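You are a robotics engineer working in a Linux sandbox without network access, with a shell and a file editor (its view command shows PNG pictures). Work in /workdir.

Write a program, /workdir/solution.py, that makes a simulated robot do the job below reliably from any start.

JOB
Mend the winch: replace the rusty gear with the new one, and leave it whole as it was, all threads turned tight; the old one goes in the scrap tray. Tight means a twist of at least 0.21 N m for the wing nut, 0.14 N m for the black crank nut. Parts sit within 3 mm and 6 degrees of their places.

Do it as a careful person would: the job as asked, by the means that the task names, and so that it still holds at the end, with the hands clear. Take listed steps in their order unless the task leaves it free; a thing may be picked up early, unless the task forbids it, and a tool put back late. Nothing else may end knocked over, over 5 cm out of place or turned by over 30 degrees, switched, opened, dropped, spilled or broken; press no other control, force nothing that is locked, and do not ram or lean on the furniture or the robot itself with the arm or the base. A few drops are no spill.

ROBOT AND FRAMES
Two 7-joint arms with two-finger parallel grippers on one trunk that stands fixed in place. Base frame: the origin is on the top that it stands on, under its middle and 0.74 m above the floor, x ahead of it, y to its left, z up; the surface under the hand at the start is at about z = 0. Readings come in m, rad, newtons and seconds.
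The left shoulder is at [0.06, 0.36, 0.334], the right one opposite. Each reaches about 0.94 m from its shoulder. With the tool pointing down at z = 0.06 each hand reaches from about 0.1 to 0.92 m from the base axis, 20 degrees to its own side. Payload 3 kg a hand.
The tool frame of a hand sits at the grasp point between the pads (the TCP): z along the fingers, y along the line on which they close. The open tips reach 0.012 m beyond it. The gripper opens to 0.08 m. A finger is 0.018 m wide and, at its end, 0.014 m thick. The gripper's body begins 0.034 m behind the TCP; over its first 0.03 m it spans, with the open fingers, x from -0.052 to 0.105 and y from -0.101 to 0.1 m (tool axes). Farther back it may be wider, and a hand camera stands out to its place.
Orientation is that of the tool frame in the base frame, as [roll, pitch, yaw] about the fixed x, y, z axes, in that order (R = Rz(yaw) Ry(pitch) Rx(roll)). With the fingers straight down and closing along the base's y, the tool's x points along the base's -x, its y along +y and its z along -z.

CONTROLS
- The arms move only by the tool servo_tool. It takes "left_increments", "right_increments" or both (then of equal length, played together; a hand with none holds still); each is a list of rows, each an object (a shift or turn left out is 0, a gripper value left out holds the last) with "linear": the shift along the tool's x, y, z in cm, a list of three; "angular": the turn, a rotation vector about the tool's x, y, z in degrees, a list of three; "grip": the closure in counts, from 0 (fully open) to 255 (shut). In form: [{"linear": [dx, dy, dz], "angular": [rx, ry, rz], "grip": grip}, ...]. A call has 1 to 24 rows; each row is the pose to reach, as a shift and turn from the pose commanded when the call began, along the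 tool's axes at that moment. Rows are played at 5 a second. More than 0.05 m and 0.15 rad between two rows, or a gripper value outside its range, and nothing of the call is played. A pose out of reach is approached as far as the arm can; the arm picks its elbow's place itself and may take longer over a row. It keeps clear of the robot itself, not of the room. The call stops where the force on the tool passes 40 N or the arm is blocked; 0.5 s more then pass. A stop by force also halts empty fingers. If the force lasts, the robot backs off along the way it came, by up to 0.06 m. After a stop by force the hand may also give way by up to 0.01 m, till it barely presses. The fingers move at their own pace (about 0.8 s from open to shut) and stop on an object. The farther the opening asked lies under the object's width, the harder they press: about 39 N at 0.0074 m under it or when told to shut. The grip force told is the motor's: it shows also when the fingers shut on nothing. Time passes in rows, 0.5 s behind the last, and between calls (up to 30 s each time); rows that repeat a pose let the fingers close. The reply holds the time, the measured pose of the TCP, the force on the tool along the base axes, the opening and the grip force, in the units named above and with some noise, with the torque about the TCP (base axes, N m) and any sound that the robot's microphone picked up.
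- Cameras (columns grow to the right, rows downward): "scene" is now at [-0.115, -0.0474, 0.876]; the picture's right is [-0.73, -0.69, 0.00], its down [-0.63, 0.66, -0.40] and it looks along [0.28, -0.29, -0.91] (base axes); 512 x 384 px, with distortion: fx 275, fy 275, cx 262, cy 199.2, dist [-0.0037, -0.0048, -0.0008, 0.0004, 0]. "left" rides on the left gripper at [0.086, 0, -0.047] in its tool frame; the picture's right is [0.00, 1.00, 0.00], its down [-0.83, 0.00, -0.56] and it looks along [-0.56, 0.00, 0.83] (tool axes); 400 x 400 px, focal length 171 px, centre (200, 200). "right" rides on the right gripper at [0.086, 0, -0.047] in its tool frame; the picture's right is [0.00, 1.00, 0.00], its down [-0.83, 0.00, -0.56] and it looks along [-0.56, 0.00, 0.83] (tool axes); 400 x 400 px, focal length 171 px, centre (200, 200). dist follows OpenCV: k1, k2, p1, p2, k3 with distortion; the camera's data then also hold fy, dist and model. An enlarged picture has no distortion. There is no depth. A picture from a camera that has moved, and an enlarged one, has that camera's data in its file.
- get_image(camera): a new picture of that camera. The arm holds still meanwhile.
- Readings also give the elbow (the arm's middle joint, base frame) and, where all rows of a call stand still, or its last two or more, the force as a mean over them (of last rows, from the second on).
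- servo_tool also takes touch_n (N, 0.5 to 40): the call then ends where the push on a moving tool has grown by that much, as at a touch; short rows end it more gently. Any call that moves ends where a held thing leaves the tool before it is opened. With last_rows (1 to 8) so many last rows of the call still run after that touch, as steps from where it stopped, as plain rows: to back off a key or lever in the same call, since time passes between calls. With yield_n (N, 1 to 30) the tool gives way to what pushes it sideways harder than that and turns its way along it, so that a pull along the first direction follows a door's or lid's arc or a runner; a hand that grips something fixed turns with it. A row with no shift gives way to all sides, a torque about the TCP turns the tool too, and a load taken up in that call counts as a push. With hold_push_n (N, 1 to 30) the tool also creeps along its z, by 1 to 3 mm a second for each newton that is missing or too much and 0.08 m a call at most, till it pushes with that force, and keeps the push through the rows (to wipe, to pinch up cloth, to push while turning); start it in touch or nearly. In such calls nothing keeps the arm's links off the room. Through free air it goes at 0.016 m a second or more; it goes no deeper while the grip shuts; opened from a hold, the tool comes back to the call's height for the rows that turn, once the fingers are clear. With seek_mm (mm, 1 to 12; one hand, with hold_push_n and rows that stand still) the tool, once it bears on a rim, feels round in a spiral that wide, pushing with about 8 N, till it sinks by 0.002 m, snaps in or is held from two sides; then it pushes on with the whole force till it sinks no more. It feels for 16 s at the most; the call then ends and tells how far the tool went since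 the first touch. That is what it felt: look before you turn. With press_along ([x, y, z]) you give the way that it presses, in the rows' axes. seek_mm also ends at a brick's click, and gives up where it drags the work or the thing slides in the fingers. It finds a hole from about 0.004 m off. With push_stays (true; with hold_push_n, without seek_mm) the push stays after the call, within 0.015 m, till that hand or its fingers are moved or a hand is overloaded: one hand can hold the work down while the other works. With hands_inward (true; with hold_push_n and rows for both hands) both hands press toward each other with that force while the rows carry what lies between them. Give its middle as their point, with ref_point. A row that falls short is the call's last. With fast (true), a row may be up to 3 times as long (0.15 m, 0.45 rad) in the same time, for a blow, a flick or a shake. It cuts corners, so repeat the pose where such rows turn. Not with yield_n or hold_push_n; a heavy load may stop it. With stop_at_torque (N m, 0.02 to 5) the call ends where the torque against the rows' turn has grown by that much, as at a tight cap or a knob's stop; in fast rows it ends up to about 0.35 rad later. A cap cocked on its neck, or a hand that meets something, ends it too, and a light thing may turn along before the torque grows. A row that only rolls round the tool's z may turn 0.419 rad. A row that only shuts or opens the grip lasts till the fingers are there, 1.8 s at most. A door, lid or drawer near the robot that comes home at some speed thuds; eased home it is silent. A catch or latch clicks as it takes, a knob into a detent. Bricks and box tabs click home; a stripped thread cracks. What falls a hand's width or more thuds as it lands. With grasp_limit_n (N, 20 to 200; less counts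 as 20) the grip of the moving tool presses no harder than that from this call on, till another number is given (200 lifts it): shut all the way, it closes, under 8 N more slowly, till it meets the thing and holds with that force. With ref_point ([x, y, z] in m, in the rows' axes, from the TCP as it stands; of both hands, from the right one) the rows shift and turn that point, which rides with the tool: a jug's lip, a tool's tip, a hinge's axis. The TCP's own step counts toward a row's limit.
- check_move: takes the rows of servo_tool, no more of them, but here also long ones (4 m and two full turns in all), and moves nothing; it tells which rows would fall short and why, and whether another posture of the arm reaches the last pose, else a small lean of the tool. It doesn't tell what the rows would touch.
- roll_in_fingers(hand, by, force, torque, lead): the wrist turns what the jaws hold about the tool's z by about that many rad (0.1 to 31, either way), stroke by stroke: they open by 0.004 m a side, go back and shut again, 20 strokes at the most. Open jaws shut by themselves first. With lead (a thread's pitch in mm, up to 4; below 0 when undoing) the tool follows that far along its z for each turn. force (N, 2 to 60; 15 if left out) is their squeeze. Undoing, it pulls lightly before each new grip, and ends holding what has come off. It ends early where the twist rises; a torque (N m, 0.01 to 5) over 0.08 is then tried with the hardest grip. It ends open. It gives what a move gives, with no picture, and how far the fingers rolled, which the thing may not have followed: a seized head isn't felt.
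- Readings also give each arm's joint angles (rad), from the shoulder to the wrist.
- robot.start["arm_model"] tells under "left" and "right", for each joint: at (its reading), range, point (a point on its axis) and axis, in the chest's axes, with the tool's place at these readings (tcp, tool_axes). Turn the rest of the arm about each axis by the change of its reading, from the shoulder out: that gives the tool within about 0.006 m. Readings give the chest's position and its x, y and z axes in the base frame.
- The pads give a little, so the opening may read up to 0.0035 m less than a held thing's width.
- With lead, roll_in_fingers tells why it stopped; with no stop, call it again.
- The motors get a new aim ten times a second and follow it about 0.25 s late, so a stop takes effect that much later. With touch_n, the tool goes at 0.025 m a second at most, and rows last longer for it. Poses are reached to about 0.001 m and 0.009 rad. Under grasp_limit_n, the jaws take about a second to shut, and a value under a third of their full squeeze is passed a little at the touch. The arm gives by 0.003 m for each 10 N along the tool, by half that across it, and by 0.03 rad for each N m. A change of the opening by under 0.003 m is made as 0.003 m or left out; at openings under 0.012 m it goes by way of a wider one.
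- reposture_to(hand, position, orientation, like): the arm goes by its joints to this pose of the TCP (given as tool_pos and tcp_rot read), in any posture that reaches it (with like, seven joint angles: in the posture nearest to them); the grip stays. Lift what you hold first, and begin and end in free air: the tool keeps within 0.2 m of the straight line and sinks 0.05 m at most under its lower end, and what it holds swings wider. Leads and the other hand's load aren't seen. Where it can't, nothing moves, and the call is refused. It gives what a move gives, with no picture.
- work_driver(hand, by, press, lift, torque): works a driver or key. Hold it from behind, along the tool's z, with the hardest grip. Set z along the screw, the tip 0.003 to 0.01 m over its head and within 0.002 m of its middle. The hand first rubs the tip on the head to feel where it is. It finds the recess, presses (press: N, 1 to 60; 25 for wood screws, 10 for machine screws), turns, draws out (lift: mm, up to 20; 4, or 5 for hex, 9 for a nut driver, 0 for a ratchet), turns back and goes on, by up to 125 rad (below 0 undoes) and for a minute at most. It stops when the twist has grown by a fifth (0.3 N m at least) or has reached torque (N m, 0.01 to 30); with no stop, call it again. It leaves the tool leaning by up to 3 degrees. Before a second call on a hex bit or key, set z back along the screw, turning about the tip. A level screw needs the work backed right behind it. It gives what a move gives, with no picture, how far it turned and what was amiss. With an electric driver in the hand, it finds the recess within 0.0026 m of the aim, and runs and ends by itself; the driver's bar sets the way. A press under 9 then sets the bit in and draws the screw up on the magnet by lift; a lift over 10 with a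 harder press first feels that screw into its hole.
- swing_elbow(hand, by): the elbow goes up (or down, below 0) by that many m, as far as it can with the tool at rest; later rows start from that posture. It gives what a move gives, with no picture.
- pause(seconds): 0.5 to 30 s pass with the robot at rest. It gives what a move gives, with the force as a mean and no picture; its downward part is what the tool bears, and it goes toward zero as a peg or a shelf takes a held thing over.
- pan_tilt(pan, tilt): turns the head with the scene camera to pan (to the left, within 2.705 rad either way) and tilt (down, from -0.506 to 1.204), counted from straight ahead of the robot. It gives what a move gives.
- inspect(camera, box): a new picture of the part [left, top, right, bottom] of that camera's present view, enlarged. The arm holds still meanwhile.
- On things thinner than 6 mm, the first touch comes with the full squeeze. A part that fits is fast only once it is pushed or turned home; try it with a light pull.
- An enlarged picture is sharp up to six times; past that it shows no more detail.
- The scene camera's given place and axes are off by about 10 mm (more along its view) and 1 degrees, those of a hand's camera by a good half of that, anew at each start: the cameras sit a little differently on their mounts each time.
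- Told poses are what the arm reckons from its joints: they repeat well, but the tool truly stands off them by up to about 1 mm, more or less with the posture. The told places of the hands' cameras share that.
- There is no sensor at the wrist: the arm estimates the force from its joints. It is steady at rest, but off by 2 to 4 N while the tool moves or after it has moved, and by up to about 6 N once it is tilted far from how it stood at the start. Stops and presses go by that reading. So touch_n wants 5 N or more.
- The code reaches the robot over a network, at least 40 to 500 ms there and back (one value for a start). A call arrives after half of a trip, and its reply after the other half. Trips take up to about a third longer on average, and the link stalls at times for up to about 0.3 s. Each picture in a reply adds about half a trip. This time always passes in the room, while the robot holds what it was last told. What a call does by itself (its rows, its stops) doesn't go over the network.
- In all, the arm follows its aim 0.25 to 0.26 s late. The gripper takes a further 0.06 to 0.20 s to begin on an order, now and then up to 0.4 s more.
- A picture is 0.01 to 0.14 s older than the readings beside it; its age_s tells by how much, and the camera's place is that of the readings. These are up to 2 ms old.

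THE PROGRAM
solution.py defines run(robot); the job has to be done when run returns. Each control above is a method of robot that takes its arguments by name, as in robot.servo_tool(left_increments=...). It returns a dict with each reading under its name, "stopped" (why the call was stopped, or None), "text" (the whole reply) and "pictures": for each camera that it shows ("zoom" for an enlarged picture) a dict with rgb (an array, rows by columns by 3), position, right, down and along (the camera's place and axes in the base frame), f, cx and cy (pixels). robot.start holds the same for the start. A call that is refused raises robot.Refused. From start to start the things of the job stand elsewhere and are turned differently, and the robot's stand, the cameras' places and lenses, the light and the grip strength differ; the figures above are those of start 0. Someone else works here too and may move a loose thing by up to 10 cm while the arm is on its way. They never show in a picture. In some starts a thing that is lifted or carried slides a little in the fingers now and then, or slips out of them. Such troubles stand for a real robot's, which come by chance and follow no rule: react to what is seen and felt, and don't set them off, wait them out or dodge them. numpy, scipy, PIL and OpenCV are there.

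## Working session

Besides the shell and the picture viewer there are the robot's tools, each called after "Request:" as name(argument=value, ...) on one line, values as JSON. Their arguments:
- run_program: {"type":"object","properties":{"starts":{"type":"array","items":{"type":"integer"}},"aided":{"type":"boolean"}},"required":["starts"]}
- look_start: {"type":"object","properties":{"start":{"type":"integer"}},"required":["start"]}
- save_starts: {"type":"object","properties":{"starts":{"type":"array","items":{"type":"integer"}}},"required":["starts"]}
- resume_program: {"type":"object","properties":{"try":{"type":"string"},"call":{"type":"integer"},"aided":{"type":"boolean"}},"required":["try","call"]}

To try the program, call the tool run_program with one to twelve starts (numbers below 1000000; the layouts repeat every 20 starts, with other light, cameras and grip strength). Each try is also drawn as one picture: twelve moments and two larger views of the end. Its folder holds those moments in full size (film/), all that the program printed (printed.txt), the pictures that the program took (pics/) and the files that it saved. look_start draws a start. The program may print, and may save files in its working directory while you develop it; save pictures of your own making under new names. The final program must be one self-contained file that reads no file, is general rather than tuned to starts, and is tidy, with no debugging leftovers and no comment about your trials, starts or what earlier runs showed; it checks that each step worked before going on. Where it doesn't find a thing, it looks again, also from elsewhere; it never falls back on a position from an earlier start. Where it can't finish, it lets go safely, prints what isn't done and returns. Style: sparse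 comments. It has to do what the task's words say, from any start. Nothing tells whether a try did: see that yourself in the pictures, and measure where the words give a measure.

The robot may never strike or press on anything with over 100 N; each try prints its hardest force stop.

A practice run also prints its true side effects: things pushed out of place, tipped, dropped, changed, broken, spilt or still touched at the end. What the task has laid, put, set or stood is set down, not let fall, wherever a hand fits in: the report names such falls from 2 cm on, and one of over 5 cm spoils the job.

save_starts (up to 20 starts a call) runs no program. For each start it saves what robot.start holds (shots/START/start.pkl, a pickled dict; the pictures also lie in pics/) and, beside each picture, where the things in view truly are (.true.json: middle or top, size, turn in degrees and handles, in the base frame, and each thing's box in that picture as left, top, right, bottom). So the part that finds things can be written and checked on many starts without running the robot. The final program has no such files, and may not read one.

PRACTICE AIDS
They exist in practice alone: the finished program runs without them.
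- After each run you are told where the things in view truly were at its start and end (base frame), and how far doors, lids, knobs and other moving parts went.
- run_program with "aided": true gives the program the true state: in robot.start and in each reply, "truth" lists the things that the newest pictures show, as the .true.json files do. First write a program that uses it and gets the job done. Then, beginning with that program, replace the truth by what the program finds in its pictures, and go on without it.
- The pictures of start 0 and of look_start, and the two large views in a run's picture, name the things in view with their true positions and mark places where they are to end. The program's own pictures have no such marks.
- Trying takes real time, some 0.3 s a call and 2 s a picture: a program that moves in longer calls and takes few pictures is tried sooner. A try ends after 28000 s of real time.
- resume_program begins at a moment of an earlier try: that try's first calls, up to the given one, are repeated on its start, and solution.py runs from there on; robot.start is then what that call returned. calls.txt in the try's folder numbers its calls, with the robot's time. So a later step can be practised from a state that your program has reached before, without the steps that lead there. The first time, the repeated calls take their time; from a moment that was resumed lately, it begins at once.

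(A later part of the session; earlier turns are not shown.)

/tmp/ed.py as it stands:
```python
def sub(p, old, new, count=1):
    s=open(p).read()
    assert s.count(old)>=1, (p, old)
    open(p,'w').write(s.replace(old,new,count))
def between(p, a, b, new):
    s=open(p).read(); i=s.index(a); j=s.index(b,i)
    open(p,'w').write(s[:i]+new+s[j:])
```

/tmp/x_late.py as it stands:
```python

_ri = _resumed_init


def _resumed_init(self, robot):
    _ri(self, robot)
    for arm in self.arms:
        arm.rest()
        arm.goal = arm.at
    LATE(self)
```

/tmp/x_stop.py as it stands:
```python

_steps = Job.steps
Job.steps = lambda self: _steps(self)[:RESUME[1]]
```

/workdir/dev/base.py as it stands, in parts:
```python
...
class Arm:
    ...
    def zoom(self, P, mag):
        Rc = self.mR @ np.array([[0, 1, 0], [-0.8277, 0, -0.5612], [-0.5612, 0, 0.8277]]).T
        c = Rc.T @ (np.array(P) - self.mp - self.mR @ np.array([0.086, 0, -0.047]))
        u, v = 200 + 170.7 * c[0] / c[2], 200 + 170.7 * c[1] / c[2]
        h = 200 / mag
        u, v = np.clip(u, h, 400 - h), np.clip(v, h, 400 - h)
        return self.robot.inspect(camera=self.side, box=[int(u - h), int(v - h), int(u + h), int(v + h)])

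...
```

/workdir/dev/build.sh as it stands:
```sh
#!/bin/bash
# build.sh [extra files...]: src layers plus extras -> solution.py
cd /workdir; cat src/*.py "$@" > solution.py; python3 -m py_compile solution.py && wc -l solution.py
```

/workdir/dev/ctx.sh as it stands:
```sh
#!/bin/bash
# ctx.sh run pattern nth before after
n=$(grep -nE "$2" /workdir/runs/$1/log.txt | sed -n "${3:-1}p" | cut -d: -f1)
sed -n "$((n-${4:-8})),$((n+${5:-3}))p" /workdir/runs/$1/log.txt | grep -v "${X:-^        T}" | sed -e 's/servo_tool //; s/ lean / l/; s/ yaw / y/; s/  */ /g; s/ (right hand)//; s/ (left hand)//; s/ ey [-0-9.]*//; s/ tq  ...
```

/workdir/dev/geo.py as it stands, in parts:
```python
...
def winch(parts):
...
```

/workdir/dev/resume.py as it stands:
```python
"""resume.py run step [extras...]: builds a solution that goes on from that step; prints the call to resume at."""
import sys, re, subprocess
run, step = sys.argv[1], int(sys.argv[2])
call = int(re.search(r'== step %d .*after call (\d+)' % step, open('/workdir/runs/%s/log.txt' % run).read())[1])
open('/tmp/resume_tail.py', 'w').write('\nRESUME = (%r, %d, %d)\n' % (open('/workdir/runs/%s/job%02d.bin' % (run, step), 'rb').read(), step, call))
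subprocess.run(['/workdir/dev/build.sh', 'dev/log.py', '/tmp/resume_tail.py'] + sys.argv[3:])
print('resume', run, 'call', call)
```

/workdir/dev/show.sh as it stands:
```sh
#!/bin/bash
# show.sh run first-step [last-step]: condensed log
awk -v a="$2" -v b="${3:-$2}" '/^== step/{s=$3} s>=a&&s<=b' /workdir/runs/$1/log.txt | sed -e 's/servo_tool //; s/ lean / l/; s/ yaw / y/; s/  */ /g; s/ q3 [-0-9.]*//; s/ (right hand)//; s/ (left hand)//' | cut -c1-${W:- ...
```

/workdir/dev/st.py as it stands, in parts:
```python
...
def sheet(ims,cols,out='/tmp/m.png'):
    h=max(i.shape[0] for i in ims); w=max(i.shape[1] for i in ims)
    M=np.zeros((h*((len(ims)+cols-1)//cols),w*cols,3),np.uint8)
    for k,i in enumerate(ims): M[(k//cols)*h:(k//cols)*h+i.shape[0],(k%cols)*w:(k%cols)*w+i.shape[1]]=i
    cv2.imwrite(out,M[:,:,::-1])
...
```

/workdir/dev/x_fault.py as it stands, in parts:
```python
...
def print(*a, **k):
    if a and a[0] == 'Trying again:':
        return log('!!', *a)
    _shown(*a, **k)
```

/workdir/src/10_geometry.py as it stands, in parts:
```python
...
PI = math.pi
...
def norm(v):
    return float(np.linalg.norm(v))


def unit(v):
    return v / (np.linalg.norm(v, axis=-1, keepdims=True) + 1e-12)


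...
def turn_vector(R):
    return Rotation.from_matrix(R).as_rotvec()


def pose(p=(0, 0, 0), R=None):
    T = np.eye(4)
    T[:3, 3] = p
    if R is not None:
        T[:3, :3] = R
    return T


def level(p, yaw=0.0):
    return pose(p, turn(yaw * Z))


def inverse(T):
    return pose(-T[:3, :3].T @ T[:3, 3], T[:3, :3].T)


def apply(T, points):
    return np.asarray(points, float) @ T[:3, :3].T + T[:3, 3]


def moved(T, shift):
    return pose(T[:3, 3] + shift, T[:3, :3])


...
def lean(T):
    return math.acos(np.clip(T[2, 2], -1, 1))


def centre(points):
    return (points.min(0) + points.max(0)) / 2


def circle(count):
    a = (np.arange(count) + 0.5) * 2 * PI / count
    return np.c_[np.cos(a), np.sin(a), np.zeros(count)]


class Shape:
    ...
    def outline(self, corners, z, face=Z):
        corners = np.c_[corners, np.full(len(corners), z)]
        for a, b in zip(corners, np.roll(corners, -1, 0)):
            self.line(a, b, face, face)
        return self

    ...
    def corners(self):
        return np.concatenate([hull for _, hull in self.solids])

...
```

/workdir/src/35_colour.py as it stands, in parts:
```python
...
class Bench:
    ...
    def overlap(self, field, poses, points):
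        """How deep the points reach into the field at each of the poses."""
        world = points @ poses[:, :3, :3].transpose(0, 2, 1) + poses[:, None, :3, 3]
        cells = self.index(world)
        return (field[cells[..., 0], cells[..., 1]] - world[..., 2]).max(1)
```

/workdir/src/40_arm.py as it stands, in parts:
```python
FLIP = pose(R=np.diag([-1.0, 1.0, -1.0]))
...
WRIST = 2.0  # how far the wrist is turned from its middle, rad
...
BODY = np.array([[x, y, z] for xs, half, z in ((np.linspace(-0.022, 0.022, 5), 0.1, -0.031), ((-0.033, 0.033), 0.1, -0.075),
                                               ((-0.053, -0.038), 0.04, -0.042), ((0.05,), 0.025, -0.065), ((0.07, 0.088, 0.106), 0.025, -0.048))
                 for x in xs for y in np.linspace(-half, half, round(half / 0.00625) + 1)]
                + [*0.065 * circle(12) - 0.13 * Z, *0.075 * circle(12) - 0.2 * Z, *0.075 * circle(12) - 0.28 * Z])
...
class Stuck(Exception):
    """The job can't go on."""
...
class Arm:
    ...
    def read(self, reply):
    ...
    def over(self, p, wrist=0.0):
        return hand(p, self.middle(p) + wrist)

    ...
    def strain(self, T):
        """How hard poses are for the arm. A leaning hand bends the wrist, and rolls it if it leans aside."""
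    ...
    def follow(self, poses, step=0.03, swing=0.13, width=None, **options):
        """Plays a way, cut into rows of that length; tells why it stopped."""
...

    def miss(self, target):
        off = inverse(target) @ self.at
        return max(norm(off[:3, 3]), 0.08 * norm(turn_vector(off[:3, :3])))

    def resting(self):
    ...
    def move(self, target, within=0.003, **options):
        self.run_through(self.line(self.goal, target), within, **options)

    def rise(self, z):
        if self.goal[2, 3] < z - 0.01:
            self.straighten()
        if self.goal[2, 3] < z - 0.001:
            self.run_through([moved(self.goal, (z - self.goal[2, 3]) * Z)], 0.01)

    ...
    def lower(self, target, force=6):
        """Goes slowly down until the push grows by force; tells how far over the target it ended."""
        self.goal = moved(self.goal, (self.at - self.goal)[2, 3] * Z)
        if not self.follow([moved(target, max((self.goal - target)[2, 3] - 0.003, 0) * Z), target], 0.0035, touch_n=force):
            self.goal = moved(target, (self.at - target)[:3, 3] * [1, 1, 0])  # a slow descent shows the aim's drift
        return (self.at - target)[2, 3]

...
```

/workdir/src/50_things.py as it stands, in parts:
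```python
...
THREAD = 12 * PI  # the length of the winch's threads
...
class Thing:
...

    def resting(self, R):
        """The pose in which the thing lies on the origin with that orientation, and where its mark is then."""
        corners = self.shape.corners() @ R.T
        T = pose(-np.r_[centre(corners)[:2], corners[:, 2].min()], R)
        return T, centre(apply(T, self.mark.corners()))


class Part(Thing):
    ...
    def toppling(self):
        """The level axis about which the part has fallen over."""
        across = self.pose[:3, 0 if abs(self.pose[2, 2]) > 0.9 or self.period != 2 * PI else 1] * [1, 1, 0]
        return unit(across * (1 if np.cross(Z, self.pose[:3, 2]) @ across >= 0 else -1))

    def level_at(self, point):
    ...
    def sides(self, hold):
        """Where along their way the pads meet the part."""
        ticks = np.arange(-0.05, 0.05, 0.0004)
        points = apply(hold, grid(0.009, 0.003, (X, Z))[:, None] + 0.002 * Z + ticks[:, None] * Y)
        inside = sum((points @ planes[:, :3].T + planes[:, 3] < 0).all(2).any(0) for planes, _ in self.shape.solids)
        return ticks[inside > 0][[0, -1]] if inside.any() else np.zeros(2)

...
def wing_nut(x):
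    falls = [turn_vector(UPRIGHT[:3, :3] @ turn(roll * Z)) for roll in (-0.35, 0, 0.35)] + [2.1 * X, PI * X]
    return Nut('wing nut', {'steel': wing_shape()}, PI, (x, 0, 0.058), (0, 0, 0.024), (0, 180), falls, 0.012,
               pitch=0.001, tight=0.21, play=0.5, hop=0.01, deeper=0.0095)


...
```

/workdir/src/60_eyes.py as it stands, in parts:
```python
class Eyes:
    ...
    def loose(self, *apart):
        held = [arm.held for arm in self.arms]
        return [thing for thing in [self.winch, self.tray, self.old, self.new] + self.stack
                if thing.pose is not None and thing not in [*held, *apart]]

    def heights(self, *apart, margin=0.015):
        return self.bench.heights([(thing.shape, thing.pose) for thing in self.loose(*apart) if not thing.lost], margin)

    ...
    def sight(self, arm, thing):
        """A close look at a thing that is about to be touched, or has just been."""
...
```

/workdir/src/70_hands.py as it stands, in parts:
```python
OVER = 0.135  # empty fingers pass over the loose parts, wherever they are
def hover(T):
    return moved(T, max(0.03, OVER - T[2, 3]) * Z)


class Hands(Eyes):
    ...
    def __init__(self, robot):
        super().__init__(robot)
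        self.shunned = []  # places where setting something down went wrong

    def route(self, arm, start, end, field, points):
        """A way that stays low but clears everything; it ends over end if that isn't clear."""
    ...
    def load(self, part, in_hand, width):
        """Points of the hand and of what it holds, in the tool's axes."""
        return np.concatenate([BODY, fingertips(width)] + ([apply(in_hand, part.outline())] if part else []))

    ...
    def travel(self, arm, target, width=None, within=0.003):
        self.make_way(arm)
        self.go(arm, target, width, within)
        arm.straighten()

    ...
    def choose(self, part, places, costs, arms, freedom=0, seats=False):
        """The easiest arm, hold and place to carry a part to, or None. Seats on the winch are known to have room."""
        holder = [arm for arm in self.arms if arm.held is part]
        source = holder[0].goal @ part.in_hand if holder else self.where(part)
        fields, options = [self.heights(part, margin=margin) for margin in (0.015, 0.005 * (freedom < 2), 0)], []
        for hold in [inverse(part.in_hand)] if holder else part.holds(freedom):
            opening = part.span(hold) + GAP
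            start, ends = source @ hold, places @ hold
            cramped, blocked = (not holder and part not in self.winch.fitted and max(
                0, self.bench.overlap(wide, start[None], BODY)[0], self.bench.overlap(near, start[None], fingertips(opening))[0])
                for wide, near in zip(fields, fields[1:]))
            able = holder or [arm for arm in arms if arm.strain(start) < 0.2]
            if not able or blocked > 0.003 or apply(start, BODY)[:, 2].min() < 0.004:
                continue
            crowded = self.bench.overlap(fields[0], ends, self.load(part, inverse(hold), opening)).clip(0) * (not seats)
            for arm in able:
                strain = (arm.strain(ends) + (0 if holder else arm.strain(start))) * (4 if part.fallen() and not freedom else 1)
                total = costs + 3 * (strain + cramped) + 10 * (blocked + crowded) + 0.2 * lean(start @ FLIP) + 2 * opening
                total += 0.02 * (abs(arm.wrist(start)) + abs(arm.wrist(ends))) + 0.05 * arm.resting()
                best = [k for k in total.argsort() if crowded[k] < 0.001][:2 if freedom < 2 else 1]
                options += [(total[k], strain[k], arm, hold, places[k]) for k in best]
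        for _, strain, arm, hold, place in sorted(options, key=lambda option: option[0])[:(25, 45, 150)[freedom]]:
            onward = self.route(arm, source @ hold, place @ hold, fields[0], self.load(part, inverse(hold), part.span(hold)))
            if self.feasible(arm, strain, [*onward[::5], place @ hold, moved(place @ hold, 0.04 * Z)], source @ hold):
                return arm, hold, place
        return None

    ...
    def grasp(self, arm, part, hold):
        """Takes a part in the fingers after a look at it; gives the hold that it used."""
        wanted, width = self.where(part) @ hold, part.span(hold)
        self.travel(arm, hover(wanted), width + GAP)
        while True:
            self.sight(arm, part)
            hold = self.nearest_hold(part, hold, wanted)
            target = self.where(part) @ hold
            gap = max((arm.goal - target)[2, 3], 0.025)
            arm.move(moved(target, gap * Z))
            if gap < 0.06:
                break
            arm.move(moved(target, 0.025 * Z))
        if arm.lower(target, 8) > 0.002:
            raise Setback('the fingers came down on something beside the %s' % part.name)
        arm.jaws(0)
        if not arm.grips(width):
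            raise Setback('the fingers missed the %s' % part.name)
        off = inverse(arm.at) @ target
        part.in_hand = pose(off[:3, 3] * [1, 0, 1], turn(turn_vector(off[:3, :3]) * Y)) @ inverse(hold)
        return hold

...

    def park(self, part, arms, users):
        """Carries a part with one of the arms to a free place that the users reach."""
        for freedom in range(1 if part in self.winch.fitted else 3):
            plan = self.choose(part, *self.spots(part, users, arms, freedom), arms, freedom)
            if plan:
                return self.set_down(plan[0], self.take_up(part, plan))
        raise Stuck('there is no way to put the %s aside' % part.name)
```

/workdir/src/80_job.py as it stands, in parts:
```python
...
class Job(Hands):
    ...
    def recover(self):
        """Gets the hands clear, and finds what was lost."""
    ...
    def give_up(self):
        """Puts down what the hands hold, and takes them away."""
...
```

```bash
cd /workdir && cat > /tmp/e.py <<'E'
exec(open('/tmp/ed.py').read())
p='src/50_things.py'
sub(p,"""        across = self.pose[:3, 0 if abs(self.pose[2, 2]) > 0.9 or self.period != 2 * PI else 1] * [1, 1, 0]
        return unit(across * (1 if np.cross(Z, self.pose[:3, 2]) @ across >= 0 else -1))
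""","""        axis = np.cross(Z, self.pose[:3, 2])
        return unit(axis if norm(axis) > 0.3 else self.pose[:3, 0] * [1, 1, 0])
""")
sub(p,"+ 0.002 * Z + ticks","+ 0.003 * Z + ticks")
sub(p,"+ [2.1 * X, PI * X]","+ [0.83 * Y, 2.1 * X, PI * X]")
p='src/10_geometry.py'
sub(p,"def centre(points):",'''def mismatch(a, b):
    """How far two poses are apart, in m."""
    off = inverse(a) @ b
    return max(norm(off[:3, 3]), 0.08 * norm(turn_vector(off[:3, :3])))


def centre(points):''')
p='src/40_arm.py'
between(p,"    def miss(self, target):","    def resting","""    def miss(self, target):
        return mismatch(target, self.at)

""")
p='src/70_hands.py'
sub(p,"""        self.shunned = []  # places where setting something down went wrong
""","""        self.shunned = []  # places where setting something down went wrong
        self.missed = []  # poses in which the fingers failed to get hold
""")
sub(p,"""            if not able or blocked > 0.003 or apply(start, BODY)[:, 2].min() < 0.004:
                continue
""","""            misses = sum(mismatch(start, T) < 0.015 for T in self.missed) * (not holder and part not in self.winch.fitted)
            if not able or misses > 1 or blocked > 0.003 or apply(start, BODY)[:, 2].min() < 0.004:
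                continue
""")
sub(p,"0.2 * lean(start @ FLIP) + 2 * opening","0.2 * (lean(start @ FLIP) + misses) + 2 * opening")
sub(p,"""        if arm.lower(target, 8) > 0.002:
""","""        self.missed.append(target)
        if arm.lower(target, 8) > 0.002:
""")
sub(p,"""        off = inverse(arm.at) @ target
        part.in_hand""","""        off = inverse(arm.at) @ self.missed.pop()
        part.in_hand""")
sub(p,"""    def park(self, part, arms, users):""",'''    def drag(self, part):
        """Draws a part into the open, with shut fingers pressed on it."""
        near, wide = (self.heights(part, margin=margin) for margin in (0.005, 0.05))
        middle, points = centre(part.corners()), self.load(None, None, 0)
        options = []
        for arm, wrist, shift in itertools.product(self.arms, np.linspace(-WRIST, WRIST, 21), 0.07 * circle(12)):
            way = np.array([arm.over(middle + 0.012 * Z + share * shift, wrist) for share in np.linspace(0, 1, 5)])
            places = way @ inverse(way[0]) @ part.pose
            cost = arm.strain(way).max() + 10 * self.bench.overlap(near, way, points).max().clip(0)
            cost += self.bench.overlap(wide, places, part.outline()).clip(0).mean()
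            options.append((cost, arm, way))
        cost, arm, way = min(options, key=lambda option: option[0])
        if cost > 0.15:
            raise Stuck('there is no way to get at the %s' % part.name)
        self.travel(arm, hover(way[0]), 0)
        self.sight(arm, part)
        arm.move(moved(way[0], 0.03 * Z))
        height = arm.lower(moved(way[0], -0.01 * Z)) - 0.01
        arm.follow([moved(way[-1], height * Z)], 0.004, hold_push_n=6)
        part.pose = moved(part.pose, (arm.at - way[0])[:3, 3] * [1, 1, 0])
        arm.goal = arm.at
        arm.rise(OVER)
        self.sight(arm, part)

    def park(self, part, arms, users):''')
sub(p,"""        raise Stuck('there is no way to put the %s aside' % part.name)""","""        if part not in self.loose():
            raise Stuck('there is no way to put the %s aside' % part.name)
        self.drag(part)""")
E
python3 /tmp/e.py; sed -n 150,200p dev/log.py; sed -i 's/ give_up'"'"'.split/ give_up drag'"'"'.split/' dev/log.py; grep -n "give_up drag" dev/log.py | cut -c1-40; cat runs/063_start252/calls.txt | sed -n 350,354p; head -c 300 runs/063_start252/printed.txt
```

```text
        return _dump(job)
    finally:
        job.robot = job.arms[0].robot = job.arms[1].robot = robot


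class _P(_pickle.Pickler):
    def persistent_id(self, o):
        if isinstance(o, type) and globals().get(o.__name__) is o and o.__name__ in ('Job', 'Arm', 'Mount', 'Bench', 'Shape', 'Thing', 'Part', 'Nut', 'Winch'):
            return o.__name__


class _U(_pickle.Unpickler):
    def persistent_load(self, n):
        return globals()[n]


def _dump(o):
    import io, zlib
    b = io.BytesIO()
    _P(b).dump(o)
    return zlib.compress(b.getvalue())


def _logged_do(self, step, *parts):
    _Log.step += 1
    _Log.job = self
    if _Log.step <= _Log.skip:
        return
    log('== step', _Log.step, step.__name__, *[p.name for p in parts], 'after call', _Log.calls)
    open('job%02d.bin' % _Log.step, 'wb').write(_state(self))
    return _do(self, step, *parts)


Job.do = _logged_do
_Log.step = _Log.skip = 0
_run, _init = run, Job.__init__


def _resumed_init(self, robot):
    import io, zlib
    self.__dict__.update(_U(io.BytesIO(zlib.decompress(RESUME[0]))).load().__dict__)
    self.robot = self.arms[0].robot = self.arms[1].robot = robot
    _Log.skip, _Log.calls = RESUME[1] - 1, RESUME[2]
    self.tray.__dict__.update({k: v for k, v in Thing('scrap tray', {'red': tray_shape()}, PI).__dict__.items() if k not in ('pose', 'lost')})
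    self.winch.__dict__.update({k: v for k, v in Winch([]).__dict__.items() if k in ('pieces', 'colour', 'mark', 'frame')})
    for a, b in zip([self.old, self.new] + self.stack, [gear('rusty gear', 'rust'), gear('new gear', 'gold'), cover_plate(), wing_nut(-STUD), wing_nut(STUD), crank(), black_nut()]):
        a.__dict__.update({k: v for k, v in b.__dict__.items() if k not in ('pose', 'lost', 'seat', 'in_hand', 'undone')})
    self.winch.rebuild()
    for arm in self.arms:
        arm.bumps = 0
    self.shunned = []
138:for _n in 'choose plan_slide grasp l
350 742.2 s servo_tool
351 743.9 s servo_tool
352 745.5 s servo_tool
353 746.8 s pause
354 747.2 s inspect
Stopped: too many setbacks. Not done: fit the cover plate, fit the wing nut, fit the wing nut, fit the crank, fit the black nut, put the winch back, clear the hands.
steps 11
```

```bash
cd /workdir && sed -i 's/^    self.shunned = \[\]$/    self.shunned, self.missed = [], []/' dev/log.py && cat > /tmp/x_l2.py <<'E'


def LATE(job):
    job.plate.pose = level([0.3107, 0.0327, 0.133], math.radians(-76))
    job.plate.lost = True
    job.recover()
E
python3 dev/resume.py 063_start252 11 /tmp/x_stop.py /tmp/x_late.py /tmp/x_l2.py
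```

```text
2117 solution.py
resume 063_start252 call 333
```

Request:
resume_program(try="063_start252", call=351, aided=true)

```text
start 252: the program ran to its end; ended at 890 s after 76 calls; force stops 0; side effects: none; picture: runs/066_start252/film.png
truly, at the start (base frame, m): winch frame middle [0.239, 0.015, 0.055], turned -75.0 degrees; new gear middle [0.397, -0.225, 0.044], turned 94.0 degrees; winch cover plate middle [0.239, 0.015, 0.06], turned -75.0 degrees; winch crank middle [0.281, -0.004, 0.106], turned -75.0 degrees; wing nut middle [0.22, 0.088, 0.067], turned -75.0 degrees; wing nut middle [0.259, -0.059, 0.067], turned -75.0 degrees; black crank nut middle [0.247, -0.013, 0.108], turned -75.0 degrees; winch scrap top [0.342, -0.468, 0.004], turned -58.0 degrees; scrap tray middle [0.342, -0.468, 0.018], turned -58.0 degrees; oil can middle [0.63, 0.28, 0.093], turned -75.0 degrees; leaflet middle [0.59, -0.085, 0.133], turned -98.0 degrees; wire brush middle [0.62, -0.62, 0.02], turned -98.0 degrees
truly, at the end (base frame, m): winch frame middle [0.238, 0.014, 0.055], turned -76.0 degrees; new gear middle [0.245, -0.014, 0.056], turned 165.0 degrees; winch cover plate middle [0.239, 0.014, 0.06], turned -76.0 degrees; winch crank middle [0.437, 0.105, 0.024], turned -94.0 degrees; wing nut middle [0.27, 0.18, 0.01], turned -90.0 degrees; rusty gear middle [0.356, -0.46, 0.048], turned -177.0 degrees; winch scrap top [0.342, -0.468, 0.004], turned -58.0 degrees; leaflet middle [0.59, -0.085, 0.133], turned -98.0 degrees; oil can middle [0.63, 0.28, 0.093], turned -75.0 degrees
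The winch is mended.
steps 11
```

```bash
cd /workdir && W=140 dev/show.sh 066_start252 0 20 | grep -v match | sed -n 1,60p | grep -v inspect | tail -42
```

```text
 #341 right=14 t761 [309.9 34.2 199.6] y-160.0 l0.2 f[-1. -1. -0.] tq 0.40 w 0.0 q7 -2.51 q2 -0.04 ey -0.29
 > on_seat right cover plate
 > second_look right cover plate 
 second 0.88 [319.1 36.6 0.0] y-76.0 l0.0
== step 11 put_on cover plate after call 343
 > choose cover plate 
 plan None
 > park cover plate 
 > choose cover plate 
 plan None
 > choose cover plate 
 plan None
 > choose cover plate 
 plan None
 > drag cover plate
 #344 right=6 t770 [308.3 -126.8 198.9] y161.1 l0.2 f[-2. 0. 1.] tq 0.27 w 0.0 q7 -2.26 q2 -0.44 ey -0.35
 #345 right=7 t772 [366.6 -271.5 198.9] y109.9 l0.2 f[-1. 0. 0.] tq 0.24 w 0.0 q7 -1.81 q2 -0.51 ey -0.33
 #346 right=9 t775 [360.5 -470.6 199.3] y49.2 l0.2 f[-1. -1. 1.] tq 0.17 w 0.0 q7 -1.32 q2 -0.49 ey -0.30
 #347 right=9 t778 [303.1 -612.2 329.4] y-1.0 l0.3 f[-1. -1. -2.] tq 0.17 w 0.0 q7 -0.87 q2 -0.63 ey -0.26
 #348 left_=20 t782 [318.8 36.5 134.6] y-165.0 l0.2 f[ 1. 0. -1.] tq -0.01 w 0.0 q7 -1.99 q2 0.00 ey 0.30
 T scrap tray [0.342, -0.468, 0.018] y-58.0 t0 z0.0
 #351 left_=3 t786 [320.2 36.5 47.1] y-164.8 l0.3 f[ 0. -1. 0.] tq 0.12 w 0.0 q7 -1.83 q2 0.29 ey 0.24
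 #352 left_=12 touch=6 t789 [319.5 36.4 16.1] y-164.8 l0.2 f[ 2. -1. -0.] tq -0.08 w 0.0 q7 -1.78 q2 0.40 ey 0.22 STOP row 12: touch; line
 #353 left_=18 hold_=6 t794 [386.3 54.2 16.0] y-156.7 l0.0 f[-3. -2. 6.] tq 0.05 w 0.0 q7 -1.81 q2 0.44 ey 0.23
 #354 left_=4 t796 [386.8 55.1 133.0] y-156.7 l0.0 f[-1. -2. -2.] tq -0.07 w 0.0 q7 -1.95 q2 0.09 ey 0.29
 T winch cover plate [0.386, 0.053, 0.006] y-60.0 t0 z0.0
 T winch crank [0.437, 0.104, 0.024] y-94.0 t0 z0.0
 > choose cover plate 
 plan None
 > park cover plate 
 > choose cover plate 
 plan None
 > choose cover plate 
 plan None
 > choose cover plate 
 plan ('left', '[30.0 0.0 15.5] y0.0 l0.0', '[350.0 -240.0 0.0] yaw -120.0 lean 0.0')
 > grasp left cover plate 
 #357 left_=13 t805 [401.2 27.2 132.4] y-60.3 l0.2 f[ 1. -0. -2.] tq 0.06 w 65.1 q7 -0.25 q2 0.15 ey 0.27
 #360 left_=1 t808 [401.2 27.1 132.6] y-60.5 l0.2 f[ 1. -0. -2.] tq 0.07 w 65.1 q7 -0.26 q2 0.15 ey 0.27
 #361 left_=4 t810 [401.5 27.2 37.9] y-60.6 l0.2 f[-1. 0. 0.] tq -0.09 w 65.1 q7 -0.22 q2 0.41 ey 0.23
 #364 left_=1 t813 [401.3 27.3 38.0] y-60.5 l0.2 f[-1. 0. 1.] tq -0.10 w 65.1 q7 -0.22 q2 0.41 ey 0.23
 #365 left_=7 touch=8 t815 [401.4 28.0 15.8] y-60.5 l0.2 f[ 3. -2. -0.] tq -0.08 w 65.1 q7 -0.21 q2 0.48 ey 0.22
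```

```bash
cd /workdir && cat > /tmp/e.py <<'E'
exec(open('/tmp/ed.py').read())
p='src/70_hands.py'
sub(p,"0.07 * circle(12)):","0.055 * circle(12)):")
sub(p,"way = np.array([arm.over(middle + 0.012 * Z + share * shift, wrist) for share in np.linspace(0, 1, 5)])","way = np.array([moved(arm.over(middle + 0.012 * Z, wrist), share * shift) for share in np.linspace(0, 1, 5)])")
E
python3 /tmp/e.py; X=NOTHING W=130 dev/ctx.sh 063_start249 'Trying again: the wing nut slipped' 2 5 4; X=NOTHING W=130 dev/ctx.sh 063_start243 'Trying again: the wing nut slipped' 1 3 3;  X=NOTHING W=130 dev/ctx.sh 049_start233 'Trying again: the crank slipped' 1 3 3; grep 'step 5' runs/049_start233/log.txt;  grep 'step 6' runs/063_start243/log.txt
```

```text
 hold [-2.8 8.0 11.3] y109.4 l61.8 slid False change [-0. -0. 0.] [0. 0. 0.] world [368.4 -82.9 29.8] yaw 113.4 lean 14.5
 #508 left_=1 t931 [364.5 -86.7 43.0] y-137.3 l47.4 f[-1. -2. 3.] w 30.8 q3 -0.25 q2 0.68
 #509 left_=11 touch=6 t934 [364.3 -86.0 15.8] y-137.3 l47.5 f[-3. -3. 1.] w 7.2 q3 -0.24 q2 0.74 STOP row 10: touch; line
 SLID? wing nut [11.5 1. 12.3] tilt 47 vs 14.4
 T wing nut [0.383, -0.07, 0.012] y40.0 t47 z-0.008
!! Trying again: the wing nut slipped out of the fingers
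 > recover
 #510 left_=1 t935 [364.4 -85.9 15.5] y-137.3 l47.5 f[-3. -2. 2.] w 12.7 q3 -0.24 q2 0.75
 #511 left_=5 t936 [363.2 -86.2 155.3] y-137.4 l47.4 f[-3. -3. 1.] w 12.7 q3 -0.23 q2 0.43
 #512 left_=7 t938 [365.0 -86.4 155.0] y-137.2 l0.5 f[-0. -0. 0.] w 12.7 q3 -0.04 q2 0.24
 #186 right=3 t444 [386.2 110.8 108.5] y169.7 l0.0 f[-0. 1. -1.] w 8.4 q3 0.27 q2 0.43
 #187 right=1 t446 [385.9 110.9 108.0] y169.9 l0.1 f[-0. 0. -1.] w 0.0 q3 0.27 q2 0.43
 SLID? wing nut [ -8. -17. 20.4] tilt 0 vs 0.1
!! Trying again: the wing nut slipped out of the fingers
 > recover
 #188 right=1 t447 [385.9 110.9 108.0] y169.9 l0.1 f[-0. 0. -1.] w 5.9 q3 0.27 q2 0.43
 #189 right=2 t449 [385.7 110.6 155.2] y169.9 l0.0 f[-0. 2. -1.] w 5.9 q3 0.30 q2 0.34
 SLID? winch crank [-38.3 -30.9 89.5] tilt 75 vs 0.2
 T winch crank [0.276, 0.105, 0.053] y-84.0 t75 z-0.003
 T rusty gear [0.218, 0.055, 0.056] y-79.0 t0 z0.012
!! Trying again: the crank slipped out of the fingers
 > recover
 > find crank
 #127 right=1 t297 [219.0 54.2 138.9] y100.7 l0.3 f[-2. 0. -1.] w 0.0 q3 0.14 q2 0.06
== step 5 take_off crank after call 118
== step 6 take_off wing nut after call 133
```

```bash
cd /workdir && cat > dev/late.sh <<'E'
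#!/bin/bash
# late.sh run step attr x y z yaw [extras]: resume build in which that part has just been lost there
cat > /tmp/x_l3.py <<F


def LATE(job):
    part = job.$3
    if part in job.winch.fitted:
        job.winch.give_up(part)
    if isinstance(part, Nut):
        part.undone = THREAD
    part.pose, part.lost = level([$4, $5, $6], math.radians($7)), True
    job.recover()
F
python3 /workdir/dev/resume.py $1 $2 /tmp/x_late.py /tmp/x_l3.py "${@:8}"
E
chmod +x dev/late.sh; dev/late.sh 063_start249 12 'wings[0]' 0.368 -0.083 0.01 113 /tmp/x_stop.py
```

```text
2121 solution.py
resume 063_start249 call 408
```

Request:
resume_program(try="063_start249", call=509, aided=true)

```text
start 249: the program ran to its end; ended at 1464 s after 309 calls; force stops 0; side effects: none; picture: runs/067_start249/film.png
truly, at the start (base frame, m): winch frame middle [0.29, 0.096, 0.055], turned -83.0 degrees; new gear middle [0.148, 0.059, 0.044], turned -73.0 degrees; winch cover plate middle [0.29, 0.096, 0.06], turned -83.0 degrees; winch crank middle [0.329, 0.072, 0.106], turned -83.0 degrees; wing nut middle [0.28, 0.172, 0.067], turned -83.0 degrees; black crank nut middle [0.294, 0.067, 0.108], turned -83.0 degrees; winch scrap top [0.182, -0.165, 0.004], turned -3.0 degrees; leaflet middle [0.52, -0.038, 0.133], turned -86.0 degrees; oil can middle [0.58, 0.43, 0.093], turned -75.0 degrees; wire brush middle [0.57, -0.47, 0.02], turned -98.0 degrees
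truly, at the end (base frame, m): winch frame middle [0.289, 0.096, 0.055], turned -83.0 degrees; new gear middle [0.293, 0.067, 0.056], turned -82.0 degrees; winch cover plate middle [0.29, 0.096, 0.06], turned -83.0 degrees; winch crank middle [0.408, 0.331, 0.024], turned -30.0 degrees; wing nut middle [0.279, 0.171, 0.067], turned 133.0 degrees; black crank nut middle [0.33, 0.281, 0.008], turned -149.0 degrees; rusty gear middle [0.206, -0.151, 0.048], turned -123.0 degrees; winch scrap top [0.182, -0.165, 0.004], turned -3.0 degrees; leaflet middle [0.52, -0.038, 0.133], turned -86.0 degrees; scrap tray middle [0.182, -0.165, 0.018], turned -3.0 degrees; oil can middle [0.58, 0.43, 0.093], turned -75.0 degrees
Trying again: the fingers came down on something beside the wing nut
Trying again: the fingers came down on something beside the wing nut
Trying again: the fingers came down on something beside the wing nut
Trying again: the fingers came down on something beside the wing nut
Trying again: the fingers came down on something beside the wing nut
Trying again: the wing nut is not where it was
Trying again: the left arm fell short
The winch is mended.
steps 12
```

```bash
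cd /workdir && W=140 dev/show.sh 067_start249 0 20 | grep -E '^ >|^!!|second|plan|T wing|twist' | uniq | head -60; dev/late.sh 063_start243 6 'wings[1]' 0.386 0.111 0.084 -10 /tmp/x_stop.py
```

```text
 > recover
 > find wing nut
 > on_seat left wing nut
 > guesses left wing nut 0.1200
 T wing nut [0.384, -0.07, 0.012] y38.0 t47 z-0.008
 > on_seat left wing nut
 > second_look left wing nut 
 second 0.36 [377.3 -69.7 2.6] y15.2 l45.8
 > guesses left wing nut 0.1200
 > on_seat left wing nut
 > second_look left wing nut 
 second 0.14 [477.9 -70.8 5.7] y-8.7 l47.2
 > guesses left wing nut 0.1500
 > on_seat left wing nut
 > second_look left wing nut 
 second 0.36 [376.7 -69.8 2.5] y14.4 l47.4
 > guesses left wing nut 0.3500
 T wing nut [0.384, -0.07, 0.012] y38.0 t47 z-0.008 & [0.369, -0.36, 0.01] y-120.0 t0 z0.0
 T wing nut [0.384, -0.07, 0.012] y38.0 t47 z-0.008
 > on_seat left wing nut
 > second_look left wing nut 
 second 0.64 [376.8 -70.0 1.4] y29.0 l47.2
 > start_thread wing nut
 > park wing nut 
 > choose wing nut 
 plan None
 > choose wing nut 
 plan ('right', '[-0.0 -0.0 12.0] y-22.4 l47.2', '[424.5 -373.0 5.4] yaw -31.0 lean 47.2')
 > grasp right wing nut 
!! Trying again: the fingers came down on something beside the wing nut
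 > recover
 > start_thread wing nut
 > park wing nut 
 > choose wing nut 
 plan None
 > choose wing nut 
 plan ('right', '[-2.3 1.0 12.6] y-23.4 l66.2', '[504.6 -472.9 5.4] yaw -30.3 lean 47.3')
 > grasp right wing nut 
!! Trying again: the fingers came down on something beside the wing nut
 > recover
 > start_thread wing nut
 > park wing nut 
 > choose wing nut 
 plan None
 > choose wing nut 
 plan ('right', '[-2.3 1.1 12.6] y-25.8 l67.0', '[504.4 -473.2 5.5] yaw -26.7 lean 48.1')
 > grasp right wing nut 
!! Trying again: the fingers came down on something beside the wing nut
 > recover
 > start_thread wing nut
 > park wing nut 
 > choose wing nut 
 plan None
 > choose wing nut 
 plan None
 > choose wing nut 
 plan ('right', '[-0.7 1.5 12.4] y-8.3 l56.5', '[424.4 -373.1 5.5] yaw -28.2 lean 48.2')
 > grasp right wing nut 
!! Trying again: the fingers came down on something beside the wing nut
 > recover
2121 solution.py
resume 063_start243 call 133
```

Request:
resume_program(try="063_start243", call=187, aided=true)

```text
start 243: the program ran to its end; ended at 491 s after 26 calls; force stops 0; side effects: none; picture: runs/068_start243/film.png
truly, at the start (base frame, m): winch frame middle [0.294, 0.166, 0.055], turned -24.0 degrees; new gear middle [0.313, 0.014, 0.044], turned 132.0 degrees; winch cover plate middle [0.294, 0.166, 0.06], turned -24.0 degrees; winch crank middle [0.335, 0.187, 0.106], turned -24.0 degrees; wing nut middle [0.224, 0.196, 0.067], turned -24.0 degrees; wing nut middle [0.364, 0.136, 0.067], turned -24.0 degrees; black crank nut middle [0.321, 0.154, 0.108], turned -24.0 degrees; winch scrap top [0.23, -0.154, 0.004], turned -162.0 degrees; leaflet middle [0.599, 0.17, 0.133], turned -84.0 degrees; oil can middle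 [0.63, 0.58, 0.093], turned -75.0 degrees
truly, at the end (base frame, m): winch frame middle [0.311, 0.158, 0.055], turned -23.0 degrees; new gear middle [0.313, 0.014, 0.044], turned 132.0 degrees; winch cover plate middle [0.311, 0.158, 0.06], turned -23.0 degrees; winch crank middle [0.445, -0.06, 0.024], turned -90.0 degrees; wing nut middle [0.241, 0.187, 0.067], turned -23.0 degrees; wing nut middle [0.41, 0.02, 0.01], turned 60.0 degrees; black crank nut middle [0.349, 0.321, 0.008], turned -55.0 degrees; rusty gear middle [0.337, 0.146, 0.056], turned -22.0 degrees; winch scrap top [0.23, -0.154, 0.004], turned -162.0 degrees; leaflet middle [0.599, 0.17, 0.133], turned -84.0 degrees; scrap tray middle [0.23, -0.154, 0.018], turned -162.0 degrees; oil can middle [0.63, 0.58, 0.093], turned -75.0 degrees
The winch is mended.
steps 6
```

```bash
cd /workdir && W=140 dev/show.sh 068_start243 0 20 | grep -v match | tail -32; dev/late.sh 049_start233 5 'crank' 0.219 0.054 0.12 -79 /tmp/x_stop.py
```

```text
 T scrap tray [0.23, -0.154, 0.018] y-162.0 t0 z0.0
 > trace_fitted wing nut
== step 6 take_off wing nut after call 141
 > grasp right wing nut 
 #142 right=13 t463 [381.3 128.6 135.3] y10.1 l0.0 f[-1. 0. 0.] tq -0.03 w 17.0 q7 0.77 q2 0.39 ey -0.19
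 #144 inspect camer=right box=[135, 0, 399, 264]
 > trace_fitted wing nut
 #145 right=1 t467 [381.5 128.6 135.4] y10.3 l0.0 f[-1. 0. 0.] tq -0.04 w 17.0 q7 0.76 q2 0.39 ey -0.19
 #146 right=14 touch=8 t471 [381.5 128.6 87.7] y10.3 l0.0 f[-1. -0. -0.] tq -0.02 w 17.0 q7 0.76 q2 0.49 ey -0.17
 #147 right=1 t472 [381.4 128.3 87.8] y10.2 l0.0 f[-1. -1. -0.] tq -0.03 w 2.2 q7 0.76 q2 0.49 ey -0.17
 #148 right=2 t474 [381.1 128.5 91.0] y10.3 l0.0 f[-2. 0. -0.] tq -0.16 w 2.2 q7 0.76 q2 0.48 ey -0.17
 #149 right=2 t475 [381.4 128.4 92.6] y10.3 l0.0 f[-2. 1. -0.] tq -0.15 w 2.2 q7 0.76 q2 0.48 ey -0.17
 > lift right wing nut
 #150 right=4 touch=12 t477 [381.2 128.6 110.4] y10.3 l0.0 f[-2. -0. -1.] tq -0.10 w 2.2 q7 0.76 q2 0.44 ey -0.18
 > park wing nut 
 > choose wing nut 
 plan ('right', '[0.0 0.0 24.0] y0.0 l0.0', '[410.0 20.0 0.0] yaw 60.0 lean 0.0')
 > set_down right 
 #151 right=8 t479 [409.8 19.8 51.8] y59.8 l0.1 f[ 0. 1. -0.] tq -0.01 w 2.2 q7 -0.21 q2 0.44 ey -0.21
 > trace_held right
 #153 inspect camer=right box=[150, 210, 253, 313]
 T wing nut [0.241, 0.187, 0.067] y-23.0 t0 z0.058 & [0.409, 0.02, 0.038] y60.0 t0 z0.028
 nominal q 0.75 [409.9 19.9 28.2] y59.7 l0.3
 hold [0.0 0.0 24.0] y0.0 l0.0 slid False change [0. 0. 0.] [0. 0. 0.] world [409.9 20.0 28.1] yaw 59.7 lean 0.1
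 #154 right=1 t483 [409.9 20.0 52.1] y59.7 l0.1 f[ 0. 1. -0.] tq -0.01 w 2.2 q7 -0.20 q2 0.44 ey -0.21
 #155 right=11 touch=6 t486 [410.4 20.3 23.8] y59.7 l0.1 f[-2. 2. 0.] tq -0.09 w 2.2 q7 -0.20 q2 0.52 ey -0.19 STOP row 11: touch; line
 T wing nut [0.241, 0.187, 0.067] y-23.0 t0 z0.058 & [0.41, 0.02, 0.01] y60.0 t0 z0.0
 #156 right=1 t487 [410.4 20.3 23.8] y59.7 l0.1 f[-2. 2. 0.] tq -0.09 w 16.4 q7 -0.20 q2 0.52 ey -0.19
 #157 right=1 t489 [410.1 20.0 53.0] y59.7 l0.2 f[-1. 1. -0.] tq -0.02 w 16.4 q7 -0.20 q2 0.44 ey -0.21
 #159 inspect camer=right box=[152, 179, 252, 279]
!! The winch is mended.
!! steps 6
2121 solution.py
resume 049_start233 call 118
```

Request:
resume_program(try="049_start233", call=126, aided=true)

```text
start 233: the program ran to its end; ended at 454 s after 55 calls; force stops 0; side effects: none; picture: runs/069_start233/film.png
truly, at the start (base frame, m): winch frame middle [0.213, 0.085, 0.055], turned -80.0 degrees; new gear middle [0.339, 0.052, 0.044], turned -90.0 degrees; winch cover plate middle [0.213, 0.085, 0.06], turned -80.0 degrees; winch crank middle [0.253, 0.062, 0.106], turned -80.0 degrees; wing nut middle [0.201, 0.16, 0.067], turned -80.0 degrees; wing nut middle [0.226, 0.01, 0.067], turned -80.0 degrees; black crank nut middle [0.218, 0.056, 0.108], turned -80.0 degrees; winch scrap top [0.262, -0.136, 0.004], turned 72.0 degrees; oil can middle [0.63, 0.58, 0.093], turned -75.0 degrees; leaflet middle [0.501, 0.188, 0.133], turned -89.0 degrees; wire brush middle [0.62, -0.32, 0.02], turned -98.0 degrees; scrap tray middle [0.262, -0.136, 0.018], turned 72.0 degrees
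truly, at the end (base frame, m): winch frame middle [0.213, 0.084, 0.055], turned -80.0 degrees; new gear middle [0.339, 0.052, 0.044], turned -90.0 degrees; winch cover plate middle [0.213, 0.084, 0.06], turned -80.0 degrees; winch crank middle [0.273, 0.148, 0.019], turned -30.0 degrees; wing nut middle [0.2, 0.159, 0.067], turned -80.0 degrees; wing nut middle [0.226, 0.009, 0.067], turned -80.0 degrees; black crank nut middle [0.291, 0.22, 0.008], turned -178.0 degrees; rusty gear middle [0.218, 0.055, 0.056], turned -79.0 degrees; winch scrap top [0.262, -0.136, 0.004], turned 72.0 degrees; scrap tray middle [0.262, -0.136, 0.018], turned 72.0 degrees; leaflet middle [0.501, 0.188, 0.133], turned -89.0 degrees; oil can middle [0.63, 0.58, 0.093], turned -75.0 degrees
The winch is mended.
steps 5
```

```bash
cd /workdir && X=NOTHING W=150 dev/ctx.sh 067_start249 'came down' 1 12 1; X=NOTHING W=150 dev/ctx.sh 067_start249 'came down' 2 3 0;  X=NOTHING W=150 dev/ctx.sh 067_start249 'came down' 4 3 0; W=140 dev/show.sh 067_start249 0 20 | grep -E '^ >|^!!|second|plan|T wing|twist' | grep -v choose| uniq | sed -n 48,100p
```

```text
 #469 swing_elbow hand=left by=0.2 t1065 [367.6 450.0 300.5] y-40.0 l0.2 f[-1. -2. 0.] w 6.0 q3 -0.29 q2 -0.73
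 #470 left_=7 t1067 [304.0 611.2 330.7] y0.7 l0.3 f[ 1. 0. -0.] w 6.0 q3 -0.42 q2 -0.68
 #471 swing_elbow hand=left by=0.2 t1068 [304.0 610.7 330.4] y0.6 l0.3 f[-0. -1. -0.] w 6.0 q3 -0.33 q2 -0.66
 #472 right=22 t1074 [384.9 -68.5 134.4] y6.8 l0.4 f[-2. -1. 0.] w 29.6 q3 0.45 q2 0.06
 #474 inspect camer=right box=[165, 143, 231, 209]
 match n298 [378.9 -70.1 1.4] y29.3 l46.9 q 0.63 (0.1s)
 #475 right=1 t1076 [387.1 -68.6 134.1] y6.7 l0.3 f[-3. -1. 0.] w 29.6 q3 0.45 q2 0.07
 #476 right=4 t1078 [387.1 -69.1 33.8] y6.8 l0.5 f[-0. -0. -0.] w 29.6 q3 0.24 q2 0.38
 #478 inspect camer=right box=[137, 191, 254, 308]
 match n298 [380.8 -69.9 1.5] y29.7 l47.3 q 0.54 (0.1s)
 #479 right=1 t1080 [389.3 -69.0 34.0] y6.7 l0.8 f[-1. -0. -1.] w 29.6 q3 0.26 q2 0.39
 #480 right=7 touch=8 t1083 [389.0 -69.4 12.9] y6.8 l0.8 f[ 0. -0. 0.] w 29.6 q3 0.20 q2 0.45 STOP row 7: touch; line
!! Trying again: the fingers came down on something beside the wing nut
 > recover
 match n298 [383.3 -68.9 1.6] y33.3 l48.1 q 0.55 (0.1s)
 #492 right=1 t1096 [391.4 -68.2 37.3] y9.2 l18.5 f[-1. 0. -2.] w 28.6 q3 0.66 q2 0.50
 #493 right=8 touch=8 t1098 [391.8 -68.4 15.2] y9.0 l18.4 f[-0. 1. -0.] w 28.6 q3 0.69 q2 0.60 STOP row 8: touch; line
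!! Trying again: the fingers came down on something beside the wing nut
 match n298 [380.9 -68.8 1.8] y29.9 l47.4 q 0.54 (0.1s)
 #519 right=1 t1131 [388.8 -67.1 36.5] y21.0 l9.3 f[-1. -0. -0.] w 29.6 q3 0.46 q2 0.44
 #520 right=8 touch=8 t1134 [389.5 -67.0 14.3] y21.0 l9.3 f[-1. 1. 0.] w 29.6 q3 0.40 q2 0.51 STOP row 8: touch; line
!! Trying again: the fingers came down on something beside the wing nut
 > grasp right wing nut 
!! Trying again: the fingers came down on something beside the wing nut
 > recover
 > start_thread wing nut
 > park wing nut 
 plan None
 plan ('right', '[-0.7 0.8 12.7] y-39.0 l55.8', '[331.3 -108.8 5.4] yaw 119.9 lean 47.4')
 > grasp right wing nut 
!! Trying again: the fingers came down on something beside the wing nut
 > recover
 > start_thread wing nut
 > park wing nut 
 plan None
 plan ('left', '[-3.2 1.5 12.2] y155.7 l73.0', '[424.7 -372.9 5.4] yaw -30.3 lean 47.2')
 > grasp left wing nut 
 > lift left wing nut
 > set_down left 
 T wing nut [0.384, -0.07, 0.032] y36.0 t47 z0.012
 T wing nut [0.429, -0.379, 0.073] y-21.0 t51 z0.053
 > trace_held left
 T wing nut [0.429, -0.379, 0.073] y-21.0 t51 z0.052 & [0.369, -0.36, 0.01] y-120.0 t0 z0.0
 T wing nut [0.429, -0.379, 0.012] y-21.0 t51 z-0.008 & [0.369, -0.36, 0.01] y-120.0 t0 z0.0
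 T wing nut [0.424, -0.371, 0.01] y-32.0 t0 z0.0 & [0.369, -0.36, 0.01] y-120.0 t0 z0.0
!! Trying again: the wing nut is not where it was
 > recover
 > find wing nut
 > on_seat left wing nut
 > guesses left wing nut 0.1200
 > on_seat left wing nut
 > second_look left wing nut 
 second 0.66 [424.2 -371.0 -2.0] y148.3 l0.4
 > start_thread wing nut
 plan ('right', '[0.0 0.0 24.0] y180.0 l0.0', '[280.4 171.2 58.0] yaw -82.9 lean 0.0')
 > grasp right wing nut 
!! Trying again: the left arm fell short
 > recover
 > start_thread wing nut
 plan ('right', '[0.0 0.0 24.0] y180.0 l0.0', '[280.4 171.2 58.0] yaw -82.9 lean 0.0')
 > grasp right wing nut 
 T wing nut [0.424, -0.371, 0.01] y-32.0 t0 z0.0
 > lift right wing nut
 > align wing nut 0.0100
 T wing nut [0.28, 0.171, 0.097] y-158.0 t0 z0.088
 > trace_held right
 T wing nut [0.28, 0.171, 0.074] y-158.0 t0 z0.064
 > twist wing nut
 twist 0.01 at 10
 > twist wing nut
 twist 0.04 at 3
 > twist wing nut
 twist -0.01 at -3
 > twist wing nut
 twist 0.00 at -10
```

```bash
cd /workdir && cat > /tmp/a.py <<'E'
exec(open('/workdir/dev/st.py').read())
import glob
fs=sorted(glob.glob('/workdir/runs/067_start249/pics/*zoom.png'),key=lambda f:int(os.path.basename(f).split('_')[0]))
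print(len(fs))
sheet([cv2.resize(cv2.imread(f)[:,:,::-1],(200,200)) for f in fs[:48]],8)
E
python3 /tmp/a.py
```

```text
44
```

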